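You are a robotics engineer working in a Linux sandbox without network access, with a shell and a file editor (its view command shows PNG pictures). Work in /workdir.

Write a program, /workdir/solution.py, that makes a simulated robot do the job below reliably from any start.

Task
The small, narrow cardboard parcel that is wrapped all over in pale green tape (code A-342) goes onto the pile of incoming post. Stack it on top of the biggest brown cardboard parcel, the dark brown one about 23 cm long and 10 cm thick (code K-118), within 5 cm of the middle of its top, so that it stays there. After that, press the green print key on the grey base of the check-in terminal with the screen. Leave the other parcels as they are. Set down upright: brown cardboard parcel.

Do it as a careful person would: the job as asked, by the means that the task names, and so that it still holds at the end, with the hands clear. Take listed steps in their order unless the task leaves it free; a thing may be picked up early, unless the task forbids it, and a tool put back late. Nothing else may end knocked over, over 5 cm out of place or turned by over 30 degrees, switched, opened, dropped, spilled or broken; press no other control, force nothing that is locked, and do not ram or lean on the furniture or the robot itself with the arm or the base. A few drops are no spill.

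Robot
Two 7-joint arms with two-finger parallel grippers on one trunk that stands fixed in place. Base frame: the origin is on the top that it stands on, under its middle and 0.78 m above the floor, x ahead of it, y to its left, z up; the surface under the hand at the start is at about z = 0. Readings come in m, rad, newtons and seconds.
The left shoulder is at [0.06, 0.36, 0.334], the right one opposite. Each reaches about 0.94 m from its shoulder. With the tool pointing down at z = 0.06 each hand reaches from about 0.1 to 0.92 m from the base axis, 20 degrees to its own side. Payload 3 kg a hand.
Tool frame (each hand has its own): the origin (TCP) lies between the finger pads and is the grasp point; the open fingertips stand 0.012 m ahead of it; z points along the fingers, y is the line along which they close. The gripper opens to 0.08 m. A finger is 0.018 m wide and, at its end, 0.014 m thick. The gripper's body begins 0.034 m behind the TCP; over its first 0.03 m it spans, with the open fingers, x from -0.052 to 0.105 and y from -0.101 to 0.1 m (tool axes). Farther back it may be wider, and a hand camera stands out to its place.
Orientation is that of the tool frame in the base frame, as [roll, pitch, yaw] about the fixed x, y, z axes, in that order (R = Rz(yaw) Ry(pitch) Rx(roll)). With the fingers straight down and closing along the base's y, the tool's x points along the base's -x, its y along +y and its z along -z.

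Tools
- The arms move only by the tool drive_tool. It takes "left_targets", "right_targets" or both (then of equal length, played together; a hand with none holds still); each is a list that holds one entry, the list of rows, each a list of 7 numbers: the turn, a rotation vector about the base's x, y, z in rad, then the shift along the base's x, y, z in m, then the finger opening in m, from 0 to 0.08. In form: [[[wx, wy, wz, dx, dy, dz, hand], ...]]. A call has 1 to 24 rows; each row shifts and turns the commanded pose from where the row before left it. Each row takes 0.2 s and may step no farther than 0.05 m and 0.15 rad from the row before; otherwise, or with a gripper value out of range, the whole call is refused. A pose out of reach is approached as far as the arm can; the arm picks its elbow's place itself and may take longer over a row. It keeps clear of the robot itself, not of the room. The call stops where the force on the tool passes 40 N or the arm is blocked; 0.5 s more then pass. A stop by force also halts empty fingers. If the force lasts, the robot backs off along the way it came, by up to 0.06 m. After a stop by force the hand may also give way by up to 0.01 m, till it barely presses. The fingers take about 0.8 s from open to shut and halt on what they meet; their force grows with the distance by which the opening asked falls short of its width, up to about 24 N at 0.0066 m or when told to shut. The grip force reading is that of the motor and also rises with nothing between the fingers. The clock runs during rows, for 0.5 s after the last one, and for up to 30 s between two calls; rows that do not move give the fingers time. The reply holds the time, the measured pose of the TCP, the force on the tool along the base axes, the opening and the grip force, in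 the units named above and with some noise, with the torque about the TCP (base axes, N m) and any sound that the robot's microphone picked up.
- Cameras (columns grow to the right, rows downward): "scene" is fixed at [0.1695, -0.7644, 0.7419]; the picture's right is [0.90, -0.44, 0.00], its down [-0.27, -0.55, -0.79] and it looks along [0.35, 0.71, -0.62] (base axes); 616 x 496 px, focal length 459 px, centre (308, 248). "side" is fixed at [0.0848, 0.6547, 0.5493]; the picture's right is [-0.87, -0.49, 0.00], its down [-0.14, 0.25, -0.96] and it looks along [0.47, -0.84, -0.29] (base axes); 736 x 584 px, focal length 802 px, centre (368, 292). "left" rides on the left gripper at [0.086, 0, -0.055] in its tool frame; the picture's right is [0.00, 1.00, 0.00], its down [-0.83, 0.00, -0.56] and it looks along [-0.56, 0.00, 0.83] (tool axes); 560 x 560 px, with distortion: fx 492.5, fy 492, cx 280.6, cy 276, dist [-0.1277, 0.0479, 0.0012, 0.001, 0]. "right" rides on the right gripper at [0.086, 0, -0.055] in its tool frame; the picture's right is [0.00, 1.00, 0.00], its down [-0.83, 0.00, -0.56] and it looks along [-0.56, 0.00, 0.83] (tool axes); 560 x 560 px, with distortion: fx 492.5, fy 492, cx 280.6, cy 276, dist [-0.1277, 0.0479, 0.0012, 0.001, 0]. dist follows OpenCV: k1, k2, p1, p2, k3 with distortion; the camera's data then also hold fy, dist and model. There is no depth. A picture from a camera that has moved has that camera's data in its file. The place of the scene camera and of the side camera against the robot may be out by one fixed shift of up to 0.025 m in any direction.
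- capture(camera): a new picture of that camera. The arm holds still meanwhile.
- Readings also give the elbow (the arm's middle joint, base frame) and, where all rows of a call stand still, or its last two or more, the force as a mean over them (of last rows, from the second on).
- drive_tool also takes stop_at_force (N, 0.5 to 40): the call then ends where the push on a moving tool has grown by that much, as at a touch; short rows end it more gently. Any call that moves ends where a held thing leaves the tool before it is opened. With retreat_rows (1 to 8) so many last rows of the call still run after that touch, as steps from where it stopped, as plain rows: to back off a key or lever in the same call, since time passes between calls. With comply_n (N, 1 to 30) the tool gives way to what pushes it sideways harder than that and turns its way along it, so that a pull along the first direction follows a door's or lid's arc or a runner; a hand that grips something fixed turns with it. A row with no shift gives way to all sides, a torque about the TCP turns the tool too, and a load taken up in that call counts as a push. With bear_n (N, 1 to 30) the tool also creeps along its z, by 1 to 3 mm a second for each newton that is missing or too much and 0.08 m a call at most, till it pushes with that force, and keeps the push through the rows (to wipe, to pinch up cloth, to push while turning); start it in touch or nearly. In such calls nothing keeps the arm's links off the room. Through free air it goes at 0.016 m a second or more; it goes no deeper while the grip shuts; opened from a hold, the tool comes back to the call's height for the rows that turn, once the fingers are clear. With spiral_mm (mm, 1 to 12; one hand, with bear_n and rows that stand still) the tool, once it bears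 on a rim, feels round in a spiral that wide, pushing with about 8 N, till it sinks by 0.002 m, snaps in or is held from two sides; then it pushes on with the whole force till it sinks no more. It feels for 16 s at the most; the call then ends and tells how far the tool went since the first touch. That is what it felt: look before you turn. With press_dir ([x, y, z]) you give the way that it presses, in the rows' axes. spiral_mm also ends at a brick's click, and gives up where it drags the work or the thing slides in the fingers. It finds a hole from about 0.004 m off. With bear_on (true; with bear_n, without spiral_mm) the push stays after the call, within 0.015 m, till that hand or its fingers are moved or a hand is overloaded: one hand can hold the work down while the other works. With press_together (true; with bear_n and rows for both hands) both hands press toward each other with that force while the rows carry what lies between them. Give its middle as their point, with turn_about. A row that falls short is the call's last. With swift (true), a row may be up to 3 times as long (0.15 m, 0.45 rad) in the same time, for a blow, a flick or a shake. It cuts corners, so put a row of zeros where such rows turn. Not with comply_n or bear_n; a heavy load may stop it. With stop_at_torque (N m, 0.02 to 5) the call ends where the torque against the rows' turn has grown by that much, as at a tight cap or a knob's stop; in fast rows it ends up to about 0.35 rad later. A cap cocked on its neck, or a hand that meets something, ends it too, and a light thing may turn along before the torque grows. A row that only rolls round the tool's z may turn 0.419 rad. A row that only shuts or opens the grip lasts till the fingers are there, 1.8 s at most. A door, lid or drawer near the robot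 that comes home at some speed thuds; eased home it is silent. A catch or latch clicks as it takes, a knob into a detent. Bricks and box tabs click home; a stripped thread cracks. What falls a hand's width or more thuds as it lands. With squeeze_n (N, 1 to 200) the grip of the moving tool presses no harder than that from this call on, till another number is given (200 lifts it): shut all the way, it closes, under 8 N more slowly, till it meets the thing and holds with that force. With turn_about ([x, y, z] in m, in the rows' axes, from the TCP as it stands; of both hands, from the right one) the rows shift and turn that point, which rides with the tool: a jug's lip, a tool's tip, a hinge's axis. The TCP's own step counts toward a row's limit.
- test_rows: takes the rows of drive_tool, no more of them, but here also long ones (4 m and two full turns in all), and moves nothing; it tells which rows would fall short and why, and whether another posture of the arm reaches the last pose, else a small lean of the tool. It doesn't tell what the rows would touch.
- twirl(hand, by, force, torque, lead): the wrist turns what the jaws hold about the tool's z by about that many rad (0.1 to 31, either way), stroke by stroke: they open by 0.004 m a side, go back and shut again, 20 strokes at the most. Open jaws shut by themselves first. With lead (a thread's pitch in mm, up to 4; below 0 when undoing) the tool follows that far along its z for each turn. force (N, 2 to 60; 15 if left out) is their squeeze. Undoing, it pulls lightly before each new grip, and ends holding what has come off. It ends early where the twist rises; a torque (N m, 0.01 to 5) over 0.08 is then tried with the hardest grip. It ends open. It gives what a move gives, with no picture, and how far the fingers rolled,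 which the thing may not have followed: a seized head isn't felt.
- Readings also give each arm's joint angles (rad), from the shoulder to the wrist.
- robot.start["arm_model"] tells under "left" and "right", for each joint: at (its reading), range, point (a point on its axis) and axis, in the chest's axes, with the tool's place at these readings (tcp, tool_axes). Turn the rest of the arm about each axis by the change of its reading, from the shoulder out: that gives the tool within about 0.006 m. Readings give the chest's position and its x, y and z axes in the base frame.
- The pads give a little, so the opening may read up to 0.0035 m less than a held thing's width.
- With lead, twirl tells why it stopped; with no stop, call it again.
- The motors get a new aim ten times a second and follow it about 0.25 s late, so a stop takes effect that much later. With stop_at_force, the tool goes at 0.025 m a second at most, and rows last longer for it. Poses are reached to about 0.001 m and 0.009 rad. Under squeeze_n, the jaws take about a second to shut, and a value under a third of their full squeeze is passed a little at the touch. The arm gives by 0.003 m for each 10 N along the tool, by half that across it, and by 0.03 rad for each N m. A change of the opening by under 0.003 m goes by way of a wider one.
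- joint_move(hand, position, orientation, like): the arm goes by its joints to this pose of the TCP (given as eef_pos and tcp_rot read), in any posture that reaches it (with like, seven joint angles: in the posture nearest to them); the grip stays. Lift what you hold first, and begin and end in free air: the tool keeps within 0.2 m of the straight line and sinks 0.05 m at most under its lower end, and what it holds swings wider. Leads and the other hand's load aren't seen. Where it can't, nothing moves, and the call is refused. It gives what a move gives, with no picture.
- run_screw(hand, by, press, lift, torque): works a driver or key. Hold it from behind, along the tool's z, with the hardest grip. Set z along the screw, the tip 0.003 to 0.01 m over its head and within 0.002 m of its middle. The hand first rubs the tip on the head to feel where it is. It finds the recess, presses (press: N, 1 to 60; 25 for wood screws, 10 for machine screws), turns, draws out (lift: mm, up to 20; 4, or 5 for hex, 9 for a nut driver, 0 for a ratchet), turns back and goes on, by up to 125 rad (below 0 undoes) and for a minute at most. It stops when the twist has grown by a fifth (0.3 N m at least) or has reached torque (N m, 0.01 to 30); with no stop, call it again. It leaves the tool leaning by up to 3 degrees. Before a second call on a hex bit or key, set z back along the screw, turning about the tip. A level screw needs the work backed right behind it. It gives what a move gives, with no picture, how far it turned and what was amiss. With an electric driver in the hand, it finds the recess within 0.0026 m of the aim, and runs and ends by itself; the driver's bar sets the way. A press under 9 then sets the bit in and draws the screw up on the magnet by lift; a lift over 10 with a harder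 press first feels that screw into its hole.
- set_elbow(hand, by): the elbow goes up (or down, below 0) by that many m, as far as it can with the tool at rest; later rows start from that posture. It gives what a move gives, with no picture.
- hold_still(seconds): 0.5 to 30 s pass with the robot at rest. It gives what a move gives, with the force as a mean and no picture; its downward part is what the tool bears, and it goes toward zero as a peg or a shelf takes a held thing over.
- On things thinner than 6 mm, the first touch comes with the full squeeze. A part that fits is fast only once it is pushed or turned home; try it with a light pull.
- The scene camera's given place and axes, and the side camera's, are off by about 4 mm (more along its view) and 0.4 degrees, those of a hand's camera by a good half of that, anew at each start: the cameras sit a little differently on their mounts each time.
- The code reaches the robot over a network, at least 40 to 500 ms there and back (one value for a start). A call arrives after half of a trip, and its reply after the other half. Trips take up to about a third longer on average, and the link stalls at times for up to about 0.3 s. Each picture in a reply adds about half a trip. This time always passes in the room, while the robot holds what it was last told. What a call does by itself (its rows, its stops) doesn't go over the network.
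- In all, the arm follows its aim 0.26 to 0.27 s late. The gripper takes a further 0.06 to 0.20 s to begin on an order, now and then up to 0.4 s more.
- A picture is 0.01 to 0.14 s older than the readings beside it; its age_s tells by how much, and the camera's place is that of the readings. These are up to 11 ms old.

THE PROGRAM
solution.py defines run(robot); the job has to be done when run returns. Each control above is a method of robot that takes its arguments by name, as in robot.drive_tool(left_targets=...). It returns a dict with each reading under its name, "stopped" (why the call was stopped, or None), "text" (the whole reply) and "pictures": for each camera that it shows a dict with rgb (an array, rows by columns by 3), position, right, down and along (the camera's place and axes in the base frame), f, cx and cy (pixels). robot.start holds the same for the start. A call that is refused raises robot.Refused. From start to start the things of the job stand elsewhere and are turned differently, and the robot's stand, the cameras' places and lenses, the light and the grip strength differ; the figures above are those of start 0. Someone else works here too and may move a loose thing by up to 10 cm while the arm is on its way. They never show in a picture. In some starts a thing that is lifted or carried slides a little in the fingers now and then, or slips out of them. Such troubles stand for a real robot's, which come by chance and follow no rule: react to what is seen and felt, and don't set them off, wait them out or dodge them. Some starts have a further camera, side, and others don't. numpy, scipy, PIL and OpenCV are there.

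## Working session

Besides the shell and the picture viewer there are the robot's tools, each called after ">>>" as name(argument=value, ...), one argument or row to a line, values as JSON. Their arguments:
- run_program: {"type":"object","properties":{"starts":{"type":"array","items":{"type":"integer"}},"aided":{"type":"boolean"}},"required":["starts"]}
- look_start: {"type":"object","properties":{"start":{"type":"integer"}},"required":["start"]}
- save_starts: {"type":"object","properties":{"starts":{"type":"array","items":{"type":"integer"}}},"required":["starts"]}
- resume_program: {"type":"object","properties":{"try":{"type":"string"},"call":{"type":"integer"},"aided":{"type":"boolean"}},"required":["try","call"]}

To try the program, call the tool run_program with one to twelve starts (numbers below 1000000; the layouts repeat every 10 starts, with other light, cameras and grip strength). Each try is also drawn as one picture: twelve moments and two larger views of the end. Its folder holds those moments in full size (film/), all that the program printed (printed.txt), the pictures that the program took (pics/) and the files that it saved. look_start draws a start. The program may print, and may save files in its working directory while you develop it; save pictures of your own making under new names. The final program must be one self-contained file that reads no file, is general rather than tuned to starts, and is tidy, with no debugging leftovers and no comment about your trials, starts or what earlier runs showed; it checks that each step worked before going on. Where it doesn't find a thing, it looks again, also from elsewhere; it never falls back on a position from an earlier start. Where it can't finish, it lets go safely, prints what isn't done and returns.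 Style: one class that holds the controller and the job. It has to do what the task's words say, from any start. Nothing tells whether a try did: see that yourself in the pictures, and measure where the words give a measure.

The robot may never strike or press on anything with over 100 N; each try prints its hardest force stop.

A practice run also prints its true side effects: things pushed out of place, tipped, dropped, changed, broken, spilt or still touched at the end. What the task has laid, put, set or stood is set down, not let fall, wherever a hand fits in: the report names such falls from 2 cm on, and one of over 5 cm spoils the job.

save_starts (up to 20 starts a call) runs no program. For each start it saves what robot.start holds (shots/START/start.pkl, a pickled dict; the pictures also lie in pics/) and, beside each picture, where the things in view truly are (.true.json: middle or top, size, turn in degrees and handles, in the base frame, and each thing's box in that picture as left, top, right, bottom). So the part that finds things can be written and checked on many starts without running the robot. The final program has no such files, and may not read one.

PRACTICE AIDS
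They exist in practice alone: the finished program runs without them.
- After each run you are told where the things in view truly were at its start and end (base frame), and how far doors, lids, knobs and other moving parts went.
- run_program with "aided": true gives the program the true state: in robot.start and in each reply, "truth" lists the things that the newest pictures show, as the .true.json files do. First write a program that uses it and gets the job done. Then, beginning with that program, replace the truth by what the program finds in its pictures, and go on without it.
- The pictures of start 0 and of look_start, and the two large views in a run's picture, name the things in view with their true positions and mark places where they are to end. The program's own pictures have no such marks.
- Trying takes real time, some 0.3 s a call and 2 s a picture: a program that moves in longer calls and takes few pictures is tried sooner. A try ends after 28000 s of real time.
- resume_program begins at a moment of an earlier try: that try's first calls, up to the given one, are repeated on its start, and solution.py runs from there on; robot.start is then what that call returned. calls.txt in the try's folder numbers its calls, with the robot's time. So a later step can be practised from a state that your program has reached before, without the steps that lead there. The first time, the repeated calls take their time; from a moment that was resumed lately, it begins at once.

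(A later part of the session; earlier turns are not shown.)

```bash
cd /workdir; sed -n 420,820p solution.py
```

```text
        return {hand + "_targets": [np.round(rows, 6).tolist()]}

    def drive(self, hand, poses, **options):
        """One call of drive_tool; tells whether the hand got to the last pose."""
        self.now = self.robot.drive_tool(**self.targets(hand, poses), **options)
        self.aim[hand] = poses[-1]
        miss = self.measured(hand) - poses[-1]
        arrived = not self.now["stopped"] and norm(miss[:3]) < 0.012 and norm(miss[3:]) < 0.05
        if not arrived:
            self.aim_at_rest(*(OTHER if self.now["stopped"] else [hand]))
        return arrived

    def move(self, hand, *goals, step=0.04, **options):
        """Move in straight lines through the goals; tells whether the hand got there."""
        poses = self.path(hand, goals, step, 0.11)
        return all(self.drive(hand, poses[first:first + 20], **options) for first in range(0, len(poses), 20))

    def feel(self, hand, goal, force, step=0.005):
        """Move slowly toward the goal; tells whether the hand met something on the way."""
        self.move(hand, goal, step=step, stop_at_force=force)
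        return "force" in (self.now["stopped"] or "")

    def reaches(self, hand, *goals):
        try:
            reply = self.robot.test_rows(**self.targets(hand, self.path(hand, goals, 1.0, 0.8)))
        except self.robot.Refused:
            return False
        return "every row is in reach" in reply["text"]

    def route(self, hand, goal):
        """The way to a pose through free air: by the hand's gate, if it is far and one end is low."""
        here = self.aim[hand]
        far = norm((goal - here)[:3]) > 0.18 or abs(goal[3] - here[3]) > 0.9
        if far and min(here[2], goal[2]) < 0.36:
            return [pose_at(GATE[hand], (here[3] + goal[3]) / 2, 0.0), goal]
        return [goal]

    def travel(self, hand, goal):
        """Go to a pose through free air. If the arm meets something, it goes back the way it came."""
        for stop in self.route(hand, goal):
            came_from = self.aim[hand]
            if not self.move(hand, stop):
                if self.now["stopped"]:
                    self.move(hand, came_from, step=0.02)
                return False
        return True

    def park(self, hand):
        """Take the hand out of the other one's way."""
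        for _ in range(3):
            if norm((self.aim[hand] - PARK[hand])[:3]) < 0.03 or self.travel(hand, PARK[hand]):
                return
        raise RuntimeError(f"the {hand} hand can't get out of the way")

    def set_fingers(self, hand, opening):
        self.opening[hand] = opening
        self.drive(hand, [self.aim[hand]])

    def holds(self, hand):
        return self.opening[hand] == SHUT and 0.05 < self.now[hand + "_gripper_width"] < 0.078

    def withdraw(self, hand):
        """Open the fingers and draw them back, clear of what stood between them."""
        if not self.holds(hand):
            self.move(hand, backed_off(self.aim[hand], 0.04), step=0.015)
        if self.opening[hand] != OPEN:
            self.set_fingers(hand, OPEN)
        self.move(hand, backed_off(self.aim[hand], 0.06), step=0.015)
        self.move(hand, backed_off(self.aim[hand], 0.06, 0.03))

    # ---- looking

    def look(self, hand):
        return self.robot.capture(camera=hand)["pictures"][hand]

    def look_around(self, *hands):
        """Pictures from one lookout after another."""
        for hand in hands:
            self.park(OTHER[hand])
            for lookout in LOOKOUTS[hand]:
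                self.travel(hand, lookout)
                yield self.look(hand)

    def view_pile(self, top):
        """Two pictures of the pile from above, side by side."""
        pics = []
        for side in (0.055, -0.055):
            self.travel("left", pose_at(top + [-0.16, side, 0.26], 0.0, -0.2))
            pics.append(self.look("left"))
        return pics

    def measure_brown(self, pics, hidden=None):
        """The brown parcel from two pictures, whose rays give its height too."""
        boxes = [box for box in (see_brown(pic, hidden, self.brown) for pic in pics) if box]
        if len(boxes) < 2:
            return None
        return best_box([fit_box([box.shapes[0] for box in boxes], boxes[0], BROWN, 0.003)], 0.008)

    def find_brown(self):
        for pic in self.look_around("left"):
            rough = see_brown(pic)
            brown = rough and self.measure_brown(self.view_pile(rough.top))
            if brown:
                return brown
        raise RuntimeError("the big brown parcel isn't to be seen")

    def find_green(self, hand=None):
        """The green parcel, seen by the hand that was at work on it or else from the lookouts."""
        parcel = hand and see_green(self.look(hand), self.last_place)
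        if parcel:
            return parcel
        for pic in self.look_around("right", "left"):
            parcel = see_green(pic, self.last_place)
            if parcel:
                self.desk = bare_desk(pic, parcel)
                return parcel
        raise RuntimeError("the green parcel isn't to be seen")

    # ---- picking up

    def grasp_pose(self, parcel, grasp):
        """The pose in which the fingers stand astride the parcel, square to its sides."""
        turn = parcel.turn if is_aslant(parcel) else Rotation.from_euler("z", parcel.yaw).as_matrix()
        if np.cos(parcel.yaw - grasp.heading) < 0:
            turn = turn * [-1, -1, 1]
        point = parcel.top + turn @ [grasp.offset, self.side_aim[grasp.hand], -grasp.depth]
        return pose_of(point, Rotation.from_matrix(turn) * attitude(pose_at(point, 0.0, grasp.lean)), grasp.heading)

    def awkwardness(self, pose, lean, strain):
        """What speaks against a pose at the parcel: its lean, the wrist's strain, things around, having failed."""
        repeats = sum(norm((pose - spent) * [20, 20, 0, 1, 2, 0]) < 0.45 for spent in self.spent)
        return 3 * abs(lean) + 0.3 * strain + 14 * crowding(self.desk, pose) + 2.5 * repeats

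    def grasps(self, parcel):
        """All ways to grasp the parcel, best first. Those that aren't direct serve only to shift it."""
        found = []
        for hand, flip, lean, offset in product(OTHER, (0, np.pi), LEANS, GRASP_OFFSETS):
            heading, strain = wrist_turn(hand, parcel.top, parcel.yaw + flip)
            direct = hand == "left" and offset == 0 and abs(lean) < (0.1 if parcel.fallen else 0.4)
            depth = 0.012 if direct and parcel.fallen else 0.026 - 0.026 * abs(lean)
            grasp = SimpleNamespace(hand=hand, heading=heading, flip=flip, lean=lean, offset=offset, depth=depth,
                                    hang=GREEN[2] - depth, direct=direct)
            pose = self.grasp_pose(parcel, grasp)
            grasp.cost = 3 * (not direct) + 40 * abs(offset) + self.awkwardness(pose, lean, strain)
            found.append(grasp)
        return sorted(found, key=lambda grasp: grasp.cost)

    def choose_grasp(self, parcel):
        """The best grasp that the arm reaches, with a little to spare."""
        for grasp in self.grasps(parcel):
            self.park(OTHER[grasp.hand])
            pose = self.grasp_pose(parcel, grasp)
            way = self.route(grasp.hand, backed_off(pose, *HOVER))
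            spare = [shifted(pose, 0.007 * level(angle)) for angle in np.arange(4) * np.pi / 2]
            if self.reaches(grasp.hand, *way, backed_off(pose, *NEAR), pose, *spare, shifted(pose, 0.06 * UP)):
                return grasp
        return None

    def touches(self, parcel):
        """Ways to set one or both of the open fingertips on the middle line of the parcel's top, best first."""
        found = []
        for hand, side, lean, offset in product(OTHER, (np.pi / 2, -np.pi / 2), LEANS, TOUCH_OFFSETS):
            heading, strain = wrist_turn(hand, parcel.top, parcel.yaw + side)
            pose = backed_off(pose_at(parcel.top + offset * level(parcel.yaw), heading, lean), FINGERTIP)
            cost = 20 * abs(offset) + self.awkwardness(pose, lean, strain)
            found.append(SimpleNamespace(hand=hand, pose=pose, cost=cost))
        return sorted(found, key=lambda touch: touch.cost)

    def draw_clear(self, parcel):
        """Draw the parcel by its top out of a corner where no hand can grasp it. Gives the hand that did."""
        way = (self.free_spot() - parcel.top) * [1, 1, 0]
        way *= DRAG / max(norm(way), DRAG)
        for touch in self.touches(parcel):
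            hand, pose = touch.hand, touch.pose
            hover, above, below = backed_off(pose, *HOVER), shifted(pose, 0.025 * UP), shifted(pose, -0.012 * UP)
            self.park(OTHER[hand])
            if self.reaches(hand, *self.route(hand, hover), above, below, shifted(below, way)):
                self.spent.append(pose)
                if self.travel(hand, hover):
                    if self.move(hand, above) and self.feel(hand, below, 4.0):
                        here = self.aim[hand]
                        self.move(hand, *[here] * 6, shifted(here, way), step=0.006, bear_n=8.0, press_dir=[0, 0, -1])
                    self.move(hand, shifted(self.aim[hand], 0.025 * UP), step=0.005)
                    self.aim_at_rest(hand)
                    self.move(hand, backed_off(self.aim[hand], *HOVER))
                return hand
        raise RuntimeError("no hand can get at the green parcel where it stands")

    def close_in(self, parcel, grasp):
        """Bring the hand right over the parcel, looking twice. Gives the parcel as last seen, or None."""
        hand = grasp.hand
        for stand_off, tolerance in ((HOVER, 0.015), (NEAR, 0.008)):
            came_from, pose = self.aim[hand], self.grasp_pose(parcel, grasp)
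            seen = self.travel(hand, backed_off(pose, *stand_off)) and see_green(self.look(hand), parcel.top, parcel)
            if not seen or seen.fallen != parcel.fallen or apart(seen, parcel) > tolerance:
                if not seen or stand_off == NEAR:
                    self.spent.append(pose)
                if stand_off == NEAR:
                    self.travel(hand, came_from)
                return None
            parcel = seen
        return parcel

    def pick(self, parcel, grasp):
        """Grasp the parcel. Tells whether it is held; if not, the hand is clear of it."""
        parcel = self.close_in(parcel, grasp)
        if not parcel:
            return False
        hand, pose = grasp.hand, self.grasp_pose(parcel, grasp)
        touched = self.move(hand, backed_off(pose, 0.055)) and self.feel(hand, pose, 5.0)
        if norm((self.aim[hand] - pose)[:3]) < 0.008:
            self.set_fingers(hand, SHUT)
            if self.holds(hand):
                return True
        elif touched and abs(self.aim[hand][2] - FINGERTIP - parcel.top[2]) < 0.008:
            # A fingertip came down on the parcel's edge: aim to one side next, then to the other.
            self.side_aim[hand] = -0.004 if self.side_aim[hand] > 0 else 0.004
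        self.spent.append(pose)
        self.withdraw(hand)
        return False

    # ---- setting down

    def set_down(self, hand, height):
        """Lower the parcel till it bears, with the TCP at about this height, and let go; else keep it."""
        here = self.aim[hand]
        self.last_place = here[:3]
        if self.holds(hand):
            bears = self.feel(hand, shifted(here, (height - 0.035 - here[2]) * UP), 4.5, step=0.003)
            if self.holds(hand) and not bears:
                self.move(hand, here, step=0.02)
                return
        self.withdraw(hand)

    def free_spot(self):
        """The barest place on the desk near the spot that both hands reach well."""
        patch = np.array([radius * level(hour * np.pi / 6) for radius in (0.03, 0.06, 0.085) for hour in range(12)])
        spots = [SHARED_SPOT + [x, y, 0.0] for x, y in product(np.linspace(-0.06, 0.06, 7), repeat=2)]
        return min(spots, key=lambda spot: norm(spot - SHARED_SPOT) + clutter(self.desk, spot + patch))

    def put_on_desk(self, grasp, roll=False):
        """Carry the parcel to a free place where it is easy to grasp. Roll it there, if it lies on its side."""
        hand, here = grasp.hand, self.aim[grasp.hand]
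        heading = ROLL_HEADING + grasp.flip if roll else grasp.heading
        low = pose_at(self.free_spot() + grasp.offset * level(heading) + (grasp.hang + 0.025) * UP, heading, grasp.lean)
        lifted = shifted(here, 0.05 * UP)
        way = [np.array([*low[:2], *lifted[2:]]), low]  # the hand turns only once it is over the free place
        if roll:
            way.append(pose_at(low[:3], heading, 0.0, ROLL * np.cos(grasp.flip)))
        self.park(OTHER[hand])
        if self.move(hand, lifted, step=0.01):
            self.move(hand, *way, step=0.02)
        self.set_down(hand, grasp.hang)
        if self.holds(hand):
            raise RuntimeError("the green parcel can't be set down on the desk")

    def watch_brown(self, grasp):
        """Look with the right hand whether the brown parcel is still under the held one."""
        held = SimpleNamespace(top=self.aim["left"][:3] + (GREEN[2] - grasp.hang + 0.01) * UP,
                               turn=Rotation.from_euler("z", self.aim["left"][3]).as_matrix())
        self.travel("right", pose_at(self.brown.top + [-0.13, -0.37, 0.24], 1.2, 0.1))
        seen = see_brown(self.look("right"), box_corners(held, GREEN + 0.02), self.brown)
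        moved = seen is not None and norm((seen.top - self.brown.top)[:2]) > 0.025
        if moved:
            self.brown = seen
        return moved

    def put_on_pile(self, grasp):
        """Carry the parcel over the brown one and set it down."""
        def over():
            # A wrist that leans ahead is turned aside, away from what stands behind the pile.
            heading = wrap(self.brown.yaw, np.pi) - (np.pi / 2 if grasp.lean < 0 else 0.0)
            return pose_at(self.brown.top + (grasp.hang + 0.035) * UP, heading, grasp.lean)

        here = self.aim["left"]
        way = [shifted(here, 0.04 * UP)]
        if norm((over() - here)[:3]) > 0.15:
            way = [shifted(here, 0.08 * UP), pose_at([*GATE["left"][:2], over()[2] + 0.01], here[3], here[4])]
        arrived = self.move("left", way[0], step=0.02) and self.move("left", *way[1:], over(), step=0.03)
        for _ in range(4):
            if not (arrived and self.holds("left") and self.watch_brown(grasp)):
                break
            arrived = self.move("left", over(), step=0.03)
        if arrived or not self.holds("left"):
            self.set_down("left", self.brown.top[2] + grasp.hang)
        if self.holds("left"):
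            self.put_on_desk(grasp)
            self.brown = self.find_brown()

    def look_at_stack(self):
        """The green parcel as seen on the pile, or None; the brown one is measured anew."""
        pics = self.view_pile(self.brown.top)
        boxes = [box for box in map(see_cap, pics) if box]
        if not boxes:
            return None
        parcel = fit_box([box.shapes[0] for box in boxes], boxes[0], GREEN_CAP, 0.0015)
        self.brown = self.measure_brown(pics, box_corners(parcel, GREEN + 0.01)) or self.brown
        return parcel

    def is_stacked(self, parcel, within):
        gap = parcel.top - GREEN[2] * UP - self.brown.top
        return not parcel.fallen and norm(gap[:2]) < within and abs(gap[2]) < 0.03

    def shift(self, parcel):
        """Take the parcel to the pile, or first to a better place. Gives the hand that went to grasp it."""
        self.last_place = parcel.top
        grasp = self.choose_grasp(parcel)
        if not grasp:
            return self.draw_clear(parcel)
        if self.pick(parcel, grasp):
            if grasp.direct and not parcel.fallen:
                self.put_on_pile(grasp)
            else:
                self.put_on_desk(grasp, roll=grasp.direct)
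        return grasp.hand

    # ---- the key

    def find_key(self):
        """The middle of the print key's top, from views that come ever nearer."""
        for pic in self.look_around("right"):
            for first in key_sightings(pic):
                sightings, point = [first], first.point
                for view in ([-0.10, -0.05, 0.28], [-0.04, -0.05, 0.13], [-0.04, 0.04, 0.13]):
                    self.travel("right", pose_at(point + view, 0.0, 0.0))
                    options = [(*crossing(sightings + [s]), s) for s in key_sightings(self.look("right"))]
                    point, miss, sighting = min(options, key=lambda option: option[1], default=(None, 1.0, None))
                    if miss > 0.012 or norm(sighting.point - point) > 0.06:
                        break
                    sightings.append(sighting)
                else:
                    return point
        raise RuntimeError("the green print key isn't to be seen")

    def press_key(self):
        for _ in range(3):
            key = self.find_key()
            self.set_fingers("right", SHUT)
            over = pose_at(key + (FINGERTIP + 0.025) * UP, 0.0, 0.0)
            clicked = False
            if self.move("right", shifted(over, 0.02 * UP), over, step=0.02):
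                self.drive("right", [self.aim["right"]] * 18, bear_n=5.0)
                clicked = "click" in self.now["text"]
                self.aim_at_rest("right")
            self.move("right", shifted(over, 0.02 * UP), shifted(over, [-0.04, 0.0, 0.14]), step=0.025)
            self.set_fingers("right", OPEN)
            if clicked:
                return
        raise RuntimeError("the print key didn't click")

    # ---- the whole

    def work(self):
        """Look, and do what is due: stack the parcel, then press the key, then see that the stack has held."""
        self.brown = self.find_brown()
        hand = None
        for _ in range(30):
            parcel = self.find_green(hand)
            if parcel.top[2] > self.brown.top[2]:
                parcel = self.look_at_stack() or parcel
            self.stacked = self.is_stacked(parcel, 0.045 if self.pressed else 0.03)
            if not self.stacked:
                self.pressed = False
                hand = self.shift(parcel)
            elif not self.pressed:
                self.press_key()
                self.pressed = True
                self.park("right")
                hand = "left"
            else:
                return
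        raise RuntimeError("the green parcel doesn't come to stand on the brown one")

    def let_go(self):
        """Lower what a hand still holds till it bears, and take both hands out of the way."""
        for hand in filter(self.holds, OTHER):
            self.feel(hand, shifted(self.aim[hand], (0.02 - self.aim[hand][2]) * UP), 6.0)
            self.withdraw(hand)
        for hand in sorted(OTHER, key=lambda hand: self.aim[hand][2]):
            self.travel(hand, PARK[hand])

    def run(self):
        try:
            self.work()
            print("Done: the green parcel stands on the brown one and the print key was pressed.")
        except Exception as trouble:
            steps = {"stacking the green parcel": self.stacked, "pressing the print key": self.pressed}
            left_over = [step for step, done in steps.items() if not done] or ["the last check"]
            print(f"Not done: {' and '.join(left_over)} ({trouble}).")
            with suppress(self.robot.Refused):
                self.let_go()


def run(robot):
    ParcelJob(robot).run()
```

View /workdir/runs/028_start311/film.png

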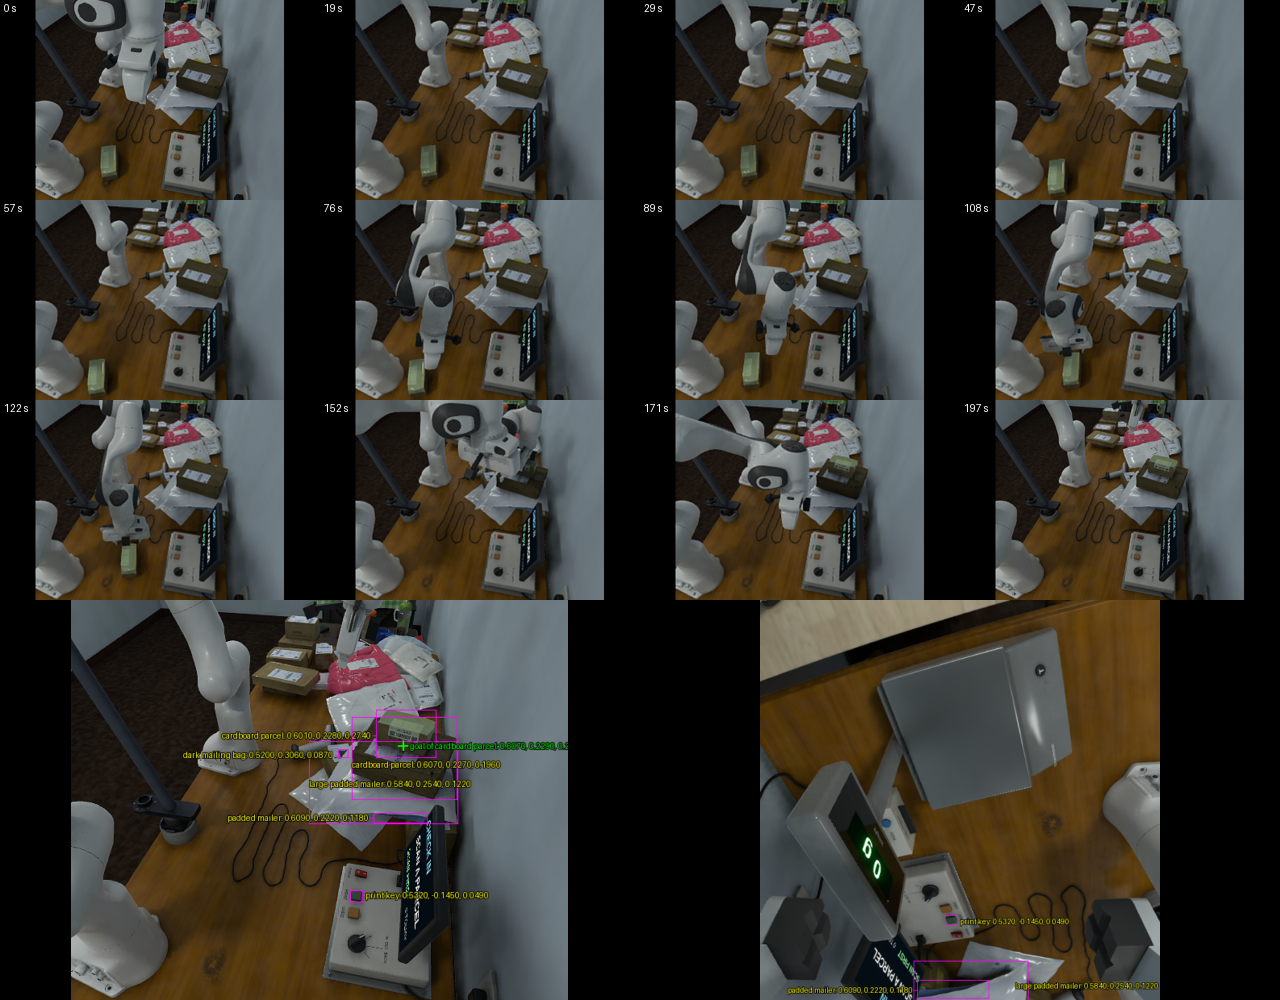

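```bash
cd /workdir; for s in 200 201 202 203 204 205 206 207 208 209 310 311; do echo "== $s: $(wc -l < runs/028_start$s/calls.txt) lines"; cat runs/028_start$s/printed.txt; done; head -40 runs/028_start207/calls.txt
```

```text
== 200: 88 lines
Done: the green parcel stands on the brown one and the print key was pressed.
== 201: 111 lines
Done: the green parcel stands on the brown one and the print key was pressed.
== 202: 70 lines
Done: the green parcel stands on the brown one and the print key was pressed.
== 203: 62 lines
Done: the green parcel stands on the brown one and the print key was pressed.
== 204: 62 lines
Done: the green parcel stands on the brown one and the print key was pressed.
== 205: 56 lines
Done: the green parcel stands on the brown one and the print key was pressed.
== 206: 55 lines
Done: the green parcel stands on the brown one and the print key was pressed.
== 207: 92 lines
Done: the green parcel stands on the brown one and the print key was pressed.
== 208: 56 lines
Done: the green parcel stands on the brown one and the print key was pressed.
== 209: 55 lines
Done: the green parcel stands on the brown one and the print key was pressed.
== 310: 82 lines
Done: the green parcel stands on the brown one and the print key was pressed.
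== 311: 267 lines
Done: the green parcel stands on the brown one and the print key was pressed.
1 3.1 s drive_tool
2 4.3 s drive_tool
3 4.5 s capture
4 6.0 s drive_tool
5 6.1 s capture
6 7.5 s drive_tool
7 7.6 s capture
8 9.4 s drive_tool
9 13.4 s drive_tool
10 13.5 s capture
11 18.0 s drive_tool
12 18.1 s test_rows
13 18.2 s test_rows
14 21.1 s drive_tool
15 24.1 s drive_tool
16 24.3 s capture
17 26.4 s drive_tool
18 26.5 s capture
19 28.5 s drive_tool
20 31.4 s drive_tool
21 33.2 s drive_tool
22 35.4 s drive_tool
23 36.8 s drive_tool
24 38.4 s drive_tool
25 40.1 s drive_tool
26 41.1 s drive_tool
27 41.3 s capture
28 42.1 s test_rows
29 42.3 s test_rows
30 42.4 s test_rows
31 42.6 s test_rows
32 42.7 s test_rows
33 42.9 s test_rows
34 43.0 s test_rows
35 44.0 s drive_tool
36 44.2 s capture
37 46.5 s drive_tool
38 46.6 s capture
39 48.9 s drive_tool
40 51.9 s drive_tool
```

View /workdir/runs/028_start207/film.png

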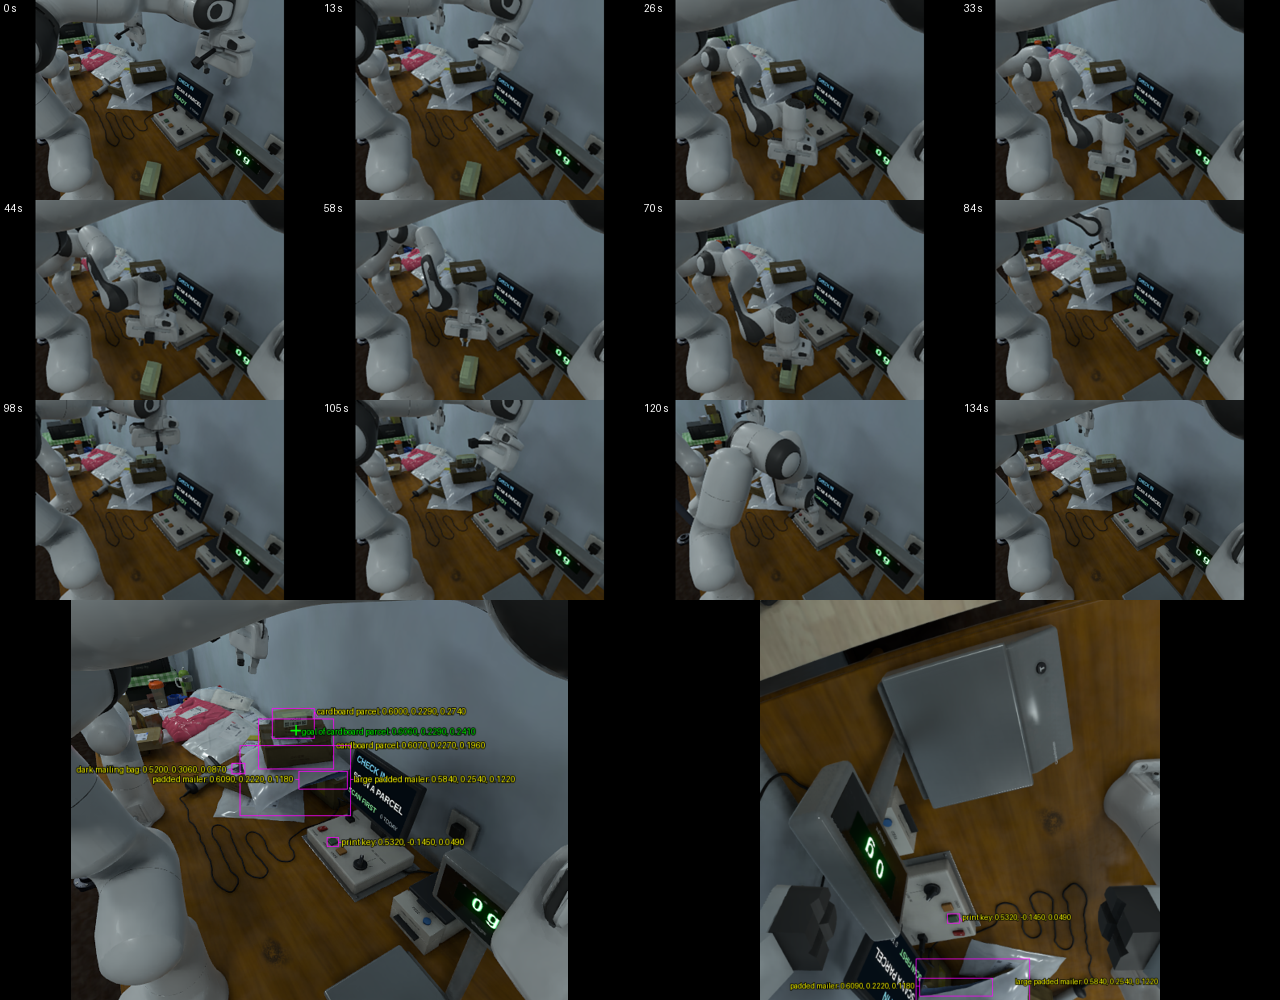

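View /workdir/runs/028_start202/film.png

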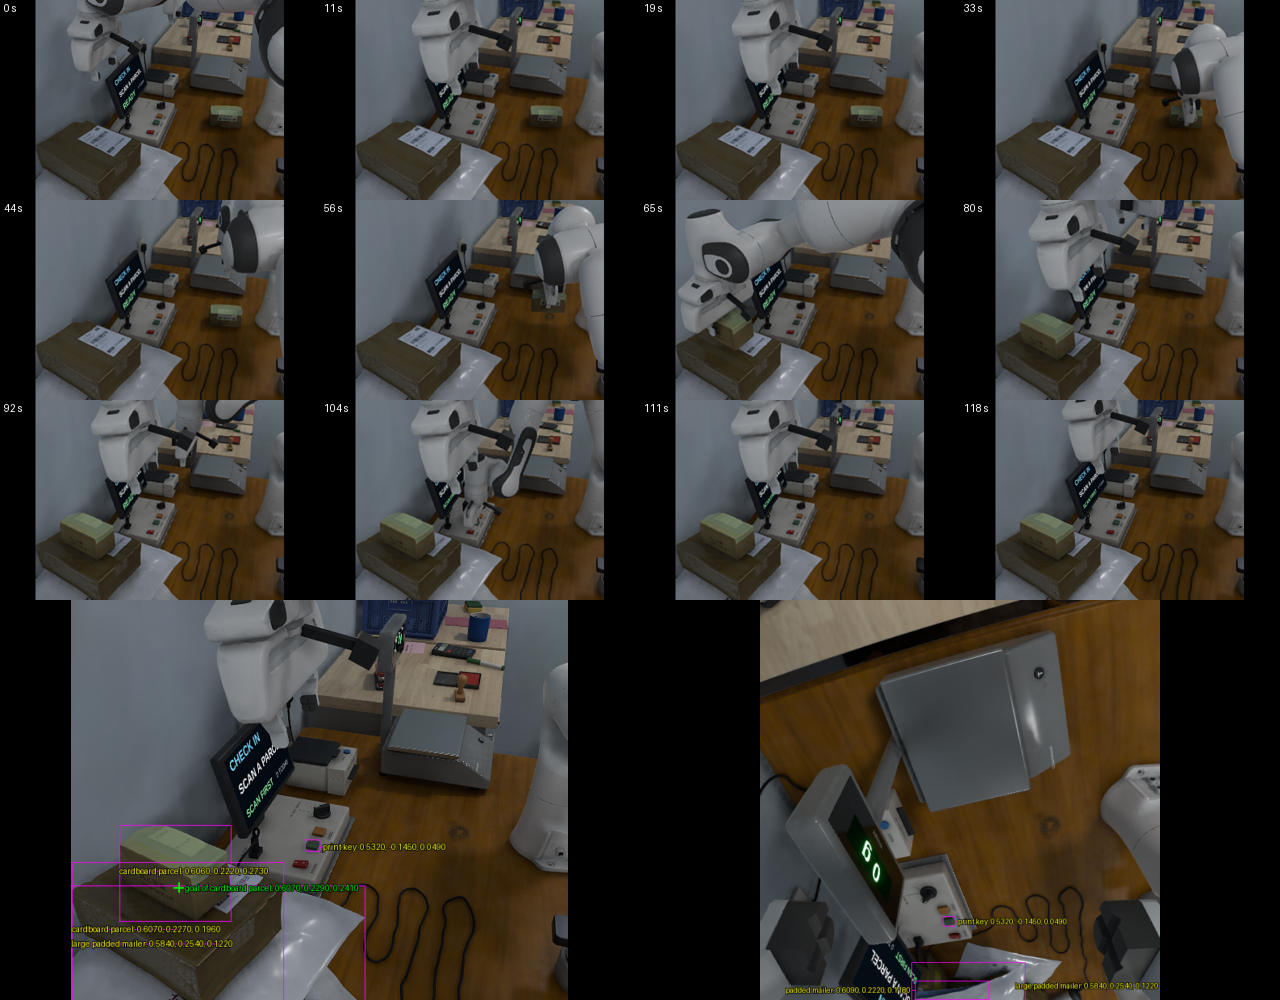

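```bash
cd /workdir; ls runs/028_start207/pics | grep png; ls runs/028_start202/pics | grep png; cat dev/mk.sh; ls dev
```

```text
000_left.png
000_right.png
000_scene.png
000_side.png
003_left.png
006_left.png
008_left.png
012_right.png
019_left.png
022_left.png
033_left.png
043_left.png
045_left.png
058_left.png
061_left.png
063_left.png
074_right.png
080_left.png
083_left.png
085_left.png
089_right.png
092_right.png
095_right.png
097_right.png
107_left.png
109_left.png
111_left.png
000_left.png
000_right.png
000_scene.png
000_side.png
004_left.png
006_left.png
008_left.png
012_right.png
019_left.png
021_left.png
032_left.png
037_left.png
039_left.png
050_right.png
056_left.png
059_left.png
061_left.png
065_right.png
068_right.png
070_right.png
072_right.png
083_left.png
085_left.png
088_left.png
#!/bin/bash
cd /workdir; cat dev/job.py dev/wrap.py "$@" > solution.py; python3 -c "import solution"
aided1.py
cover.py
cover2.py
data.py
dragx.py
drop.py
force.py
fp.py
job.py
job_v1.py
job_v2.py
job_v3.py
job_v4.py
job_v5.py
kin.py
lat.py
m_left0.png
m_left1.png
m_right0.png
m_right1.png
m_scene0.png
m_scene1.png
m_side0.png
m_side1.png
map.py
mk.sh
mont.py
reg.py
res.py
roll.py
show.py
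styles.py
sum.sh
sum2.sh
summ.py
tf.py
tg.py
tv.py
tv2.py
tv3.py
tv4.py
v.png
vision.py
vs.py
vw.py
wb.py
wb2.py
wb3.py
wb4.py
wb5.py
wb6.py
wrap.py
xhead.py
```

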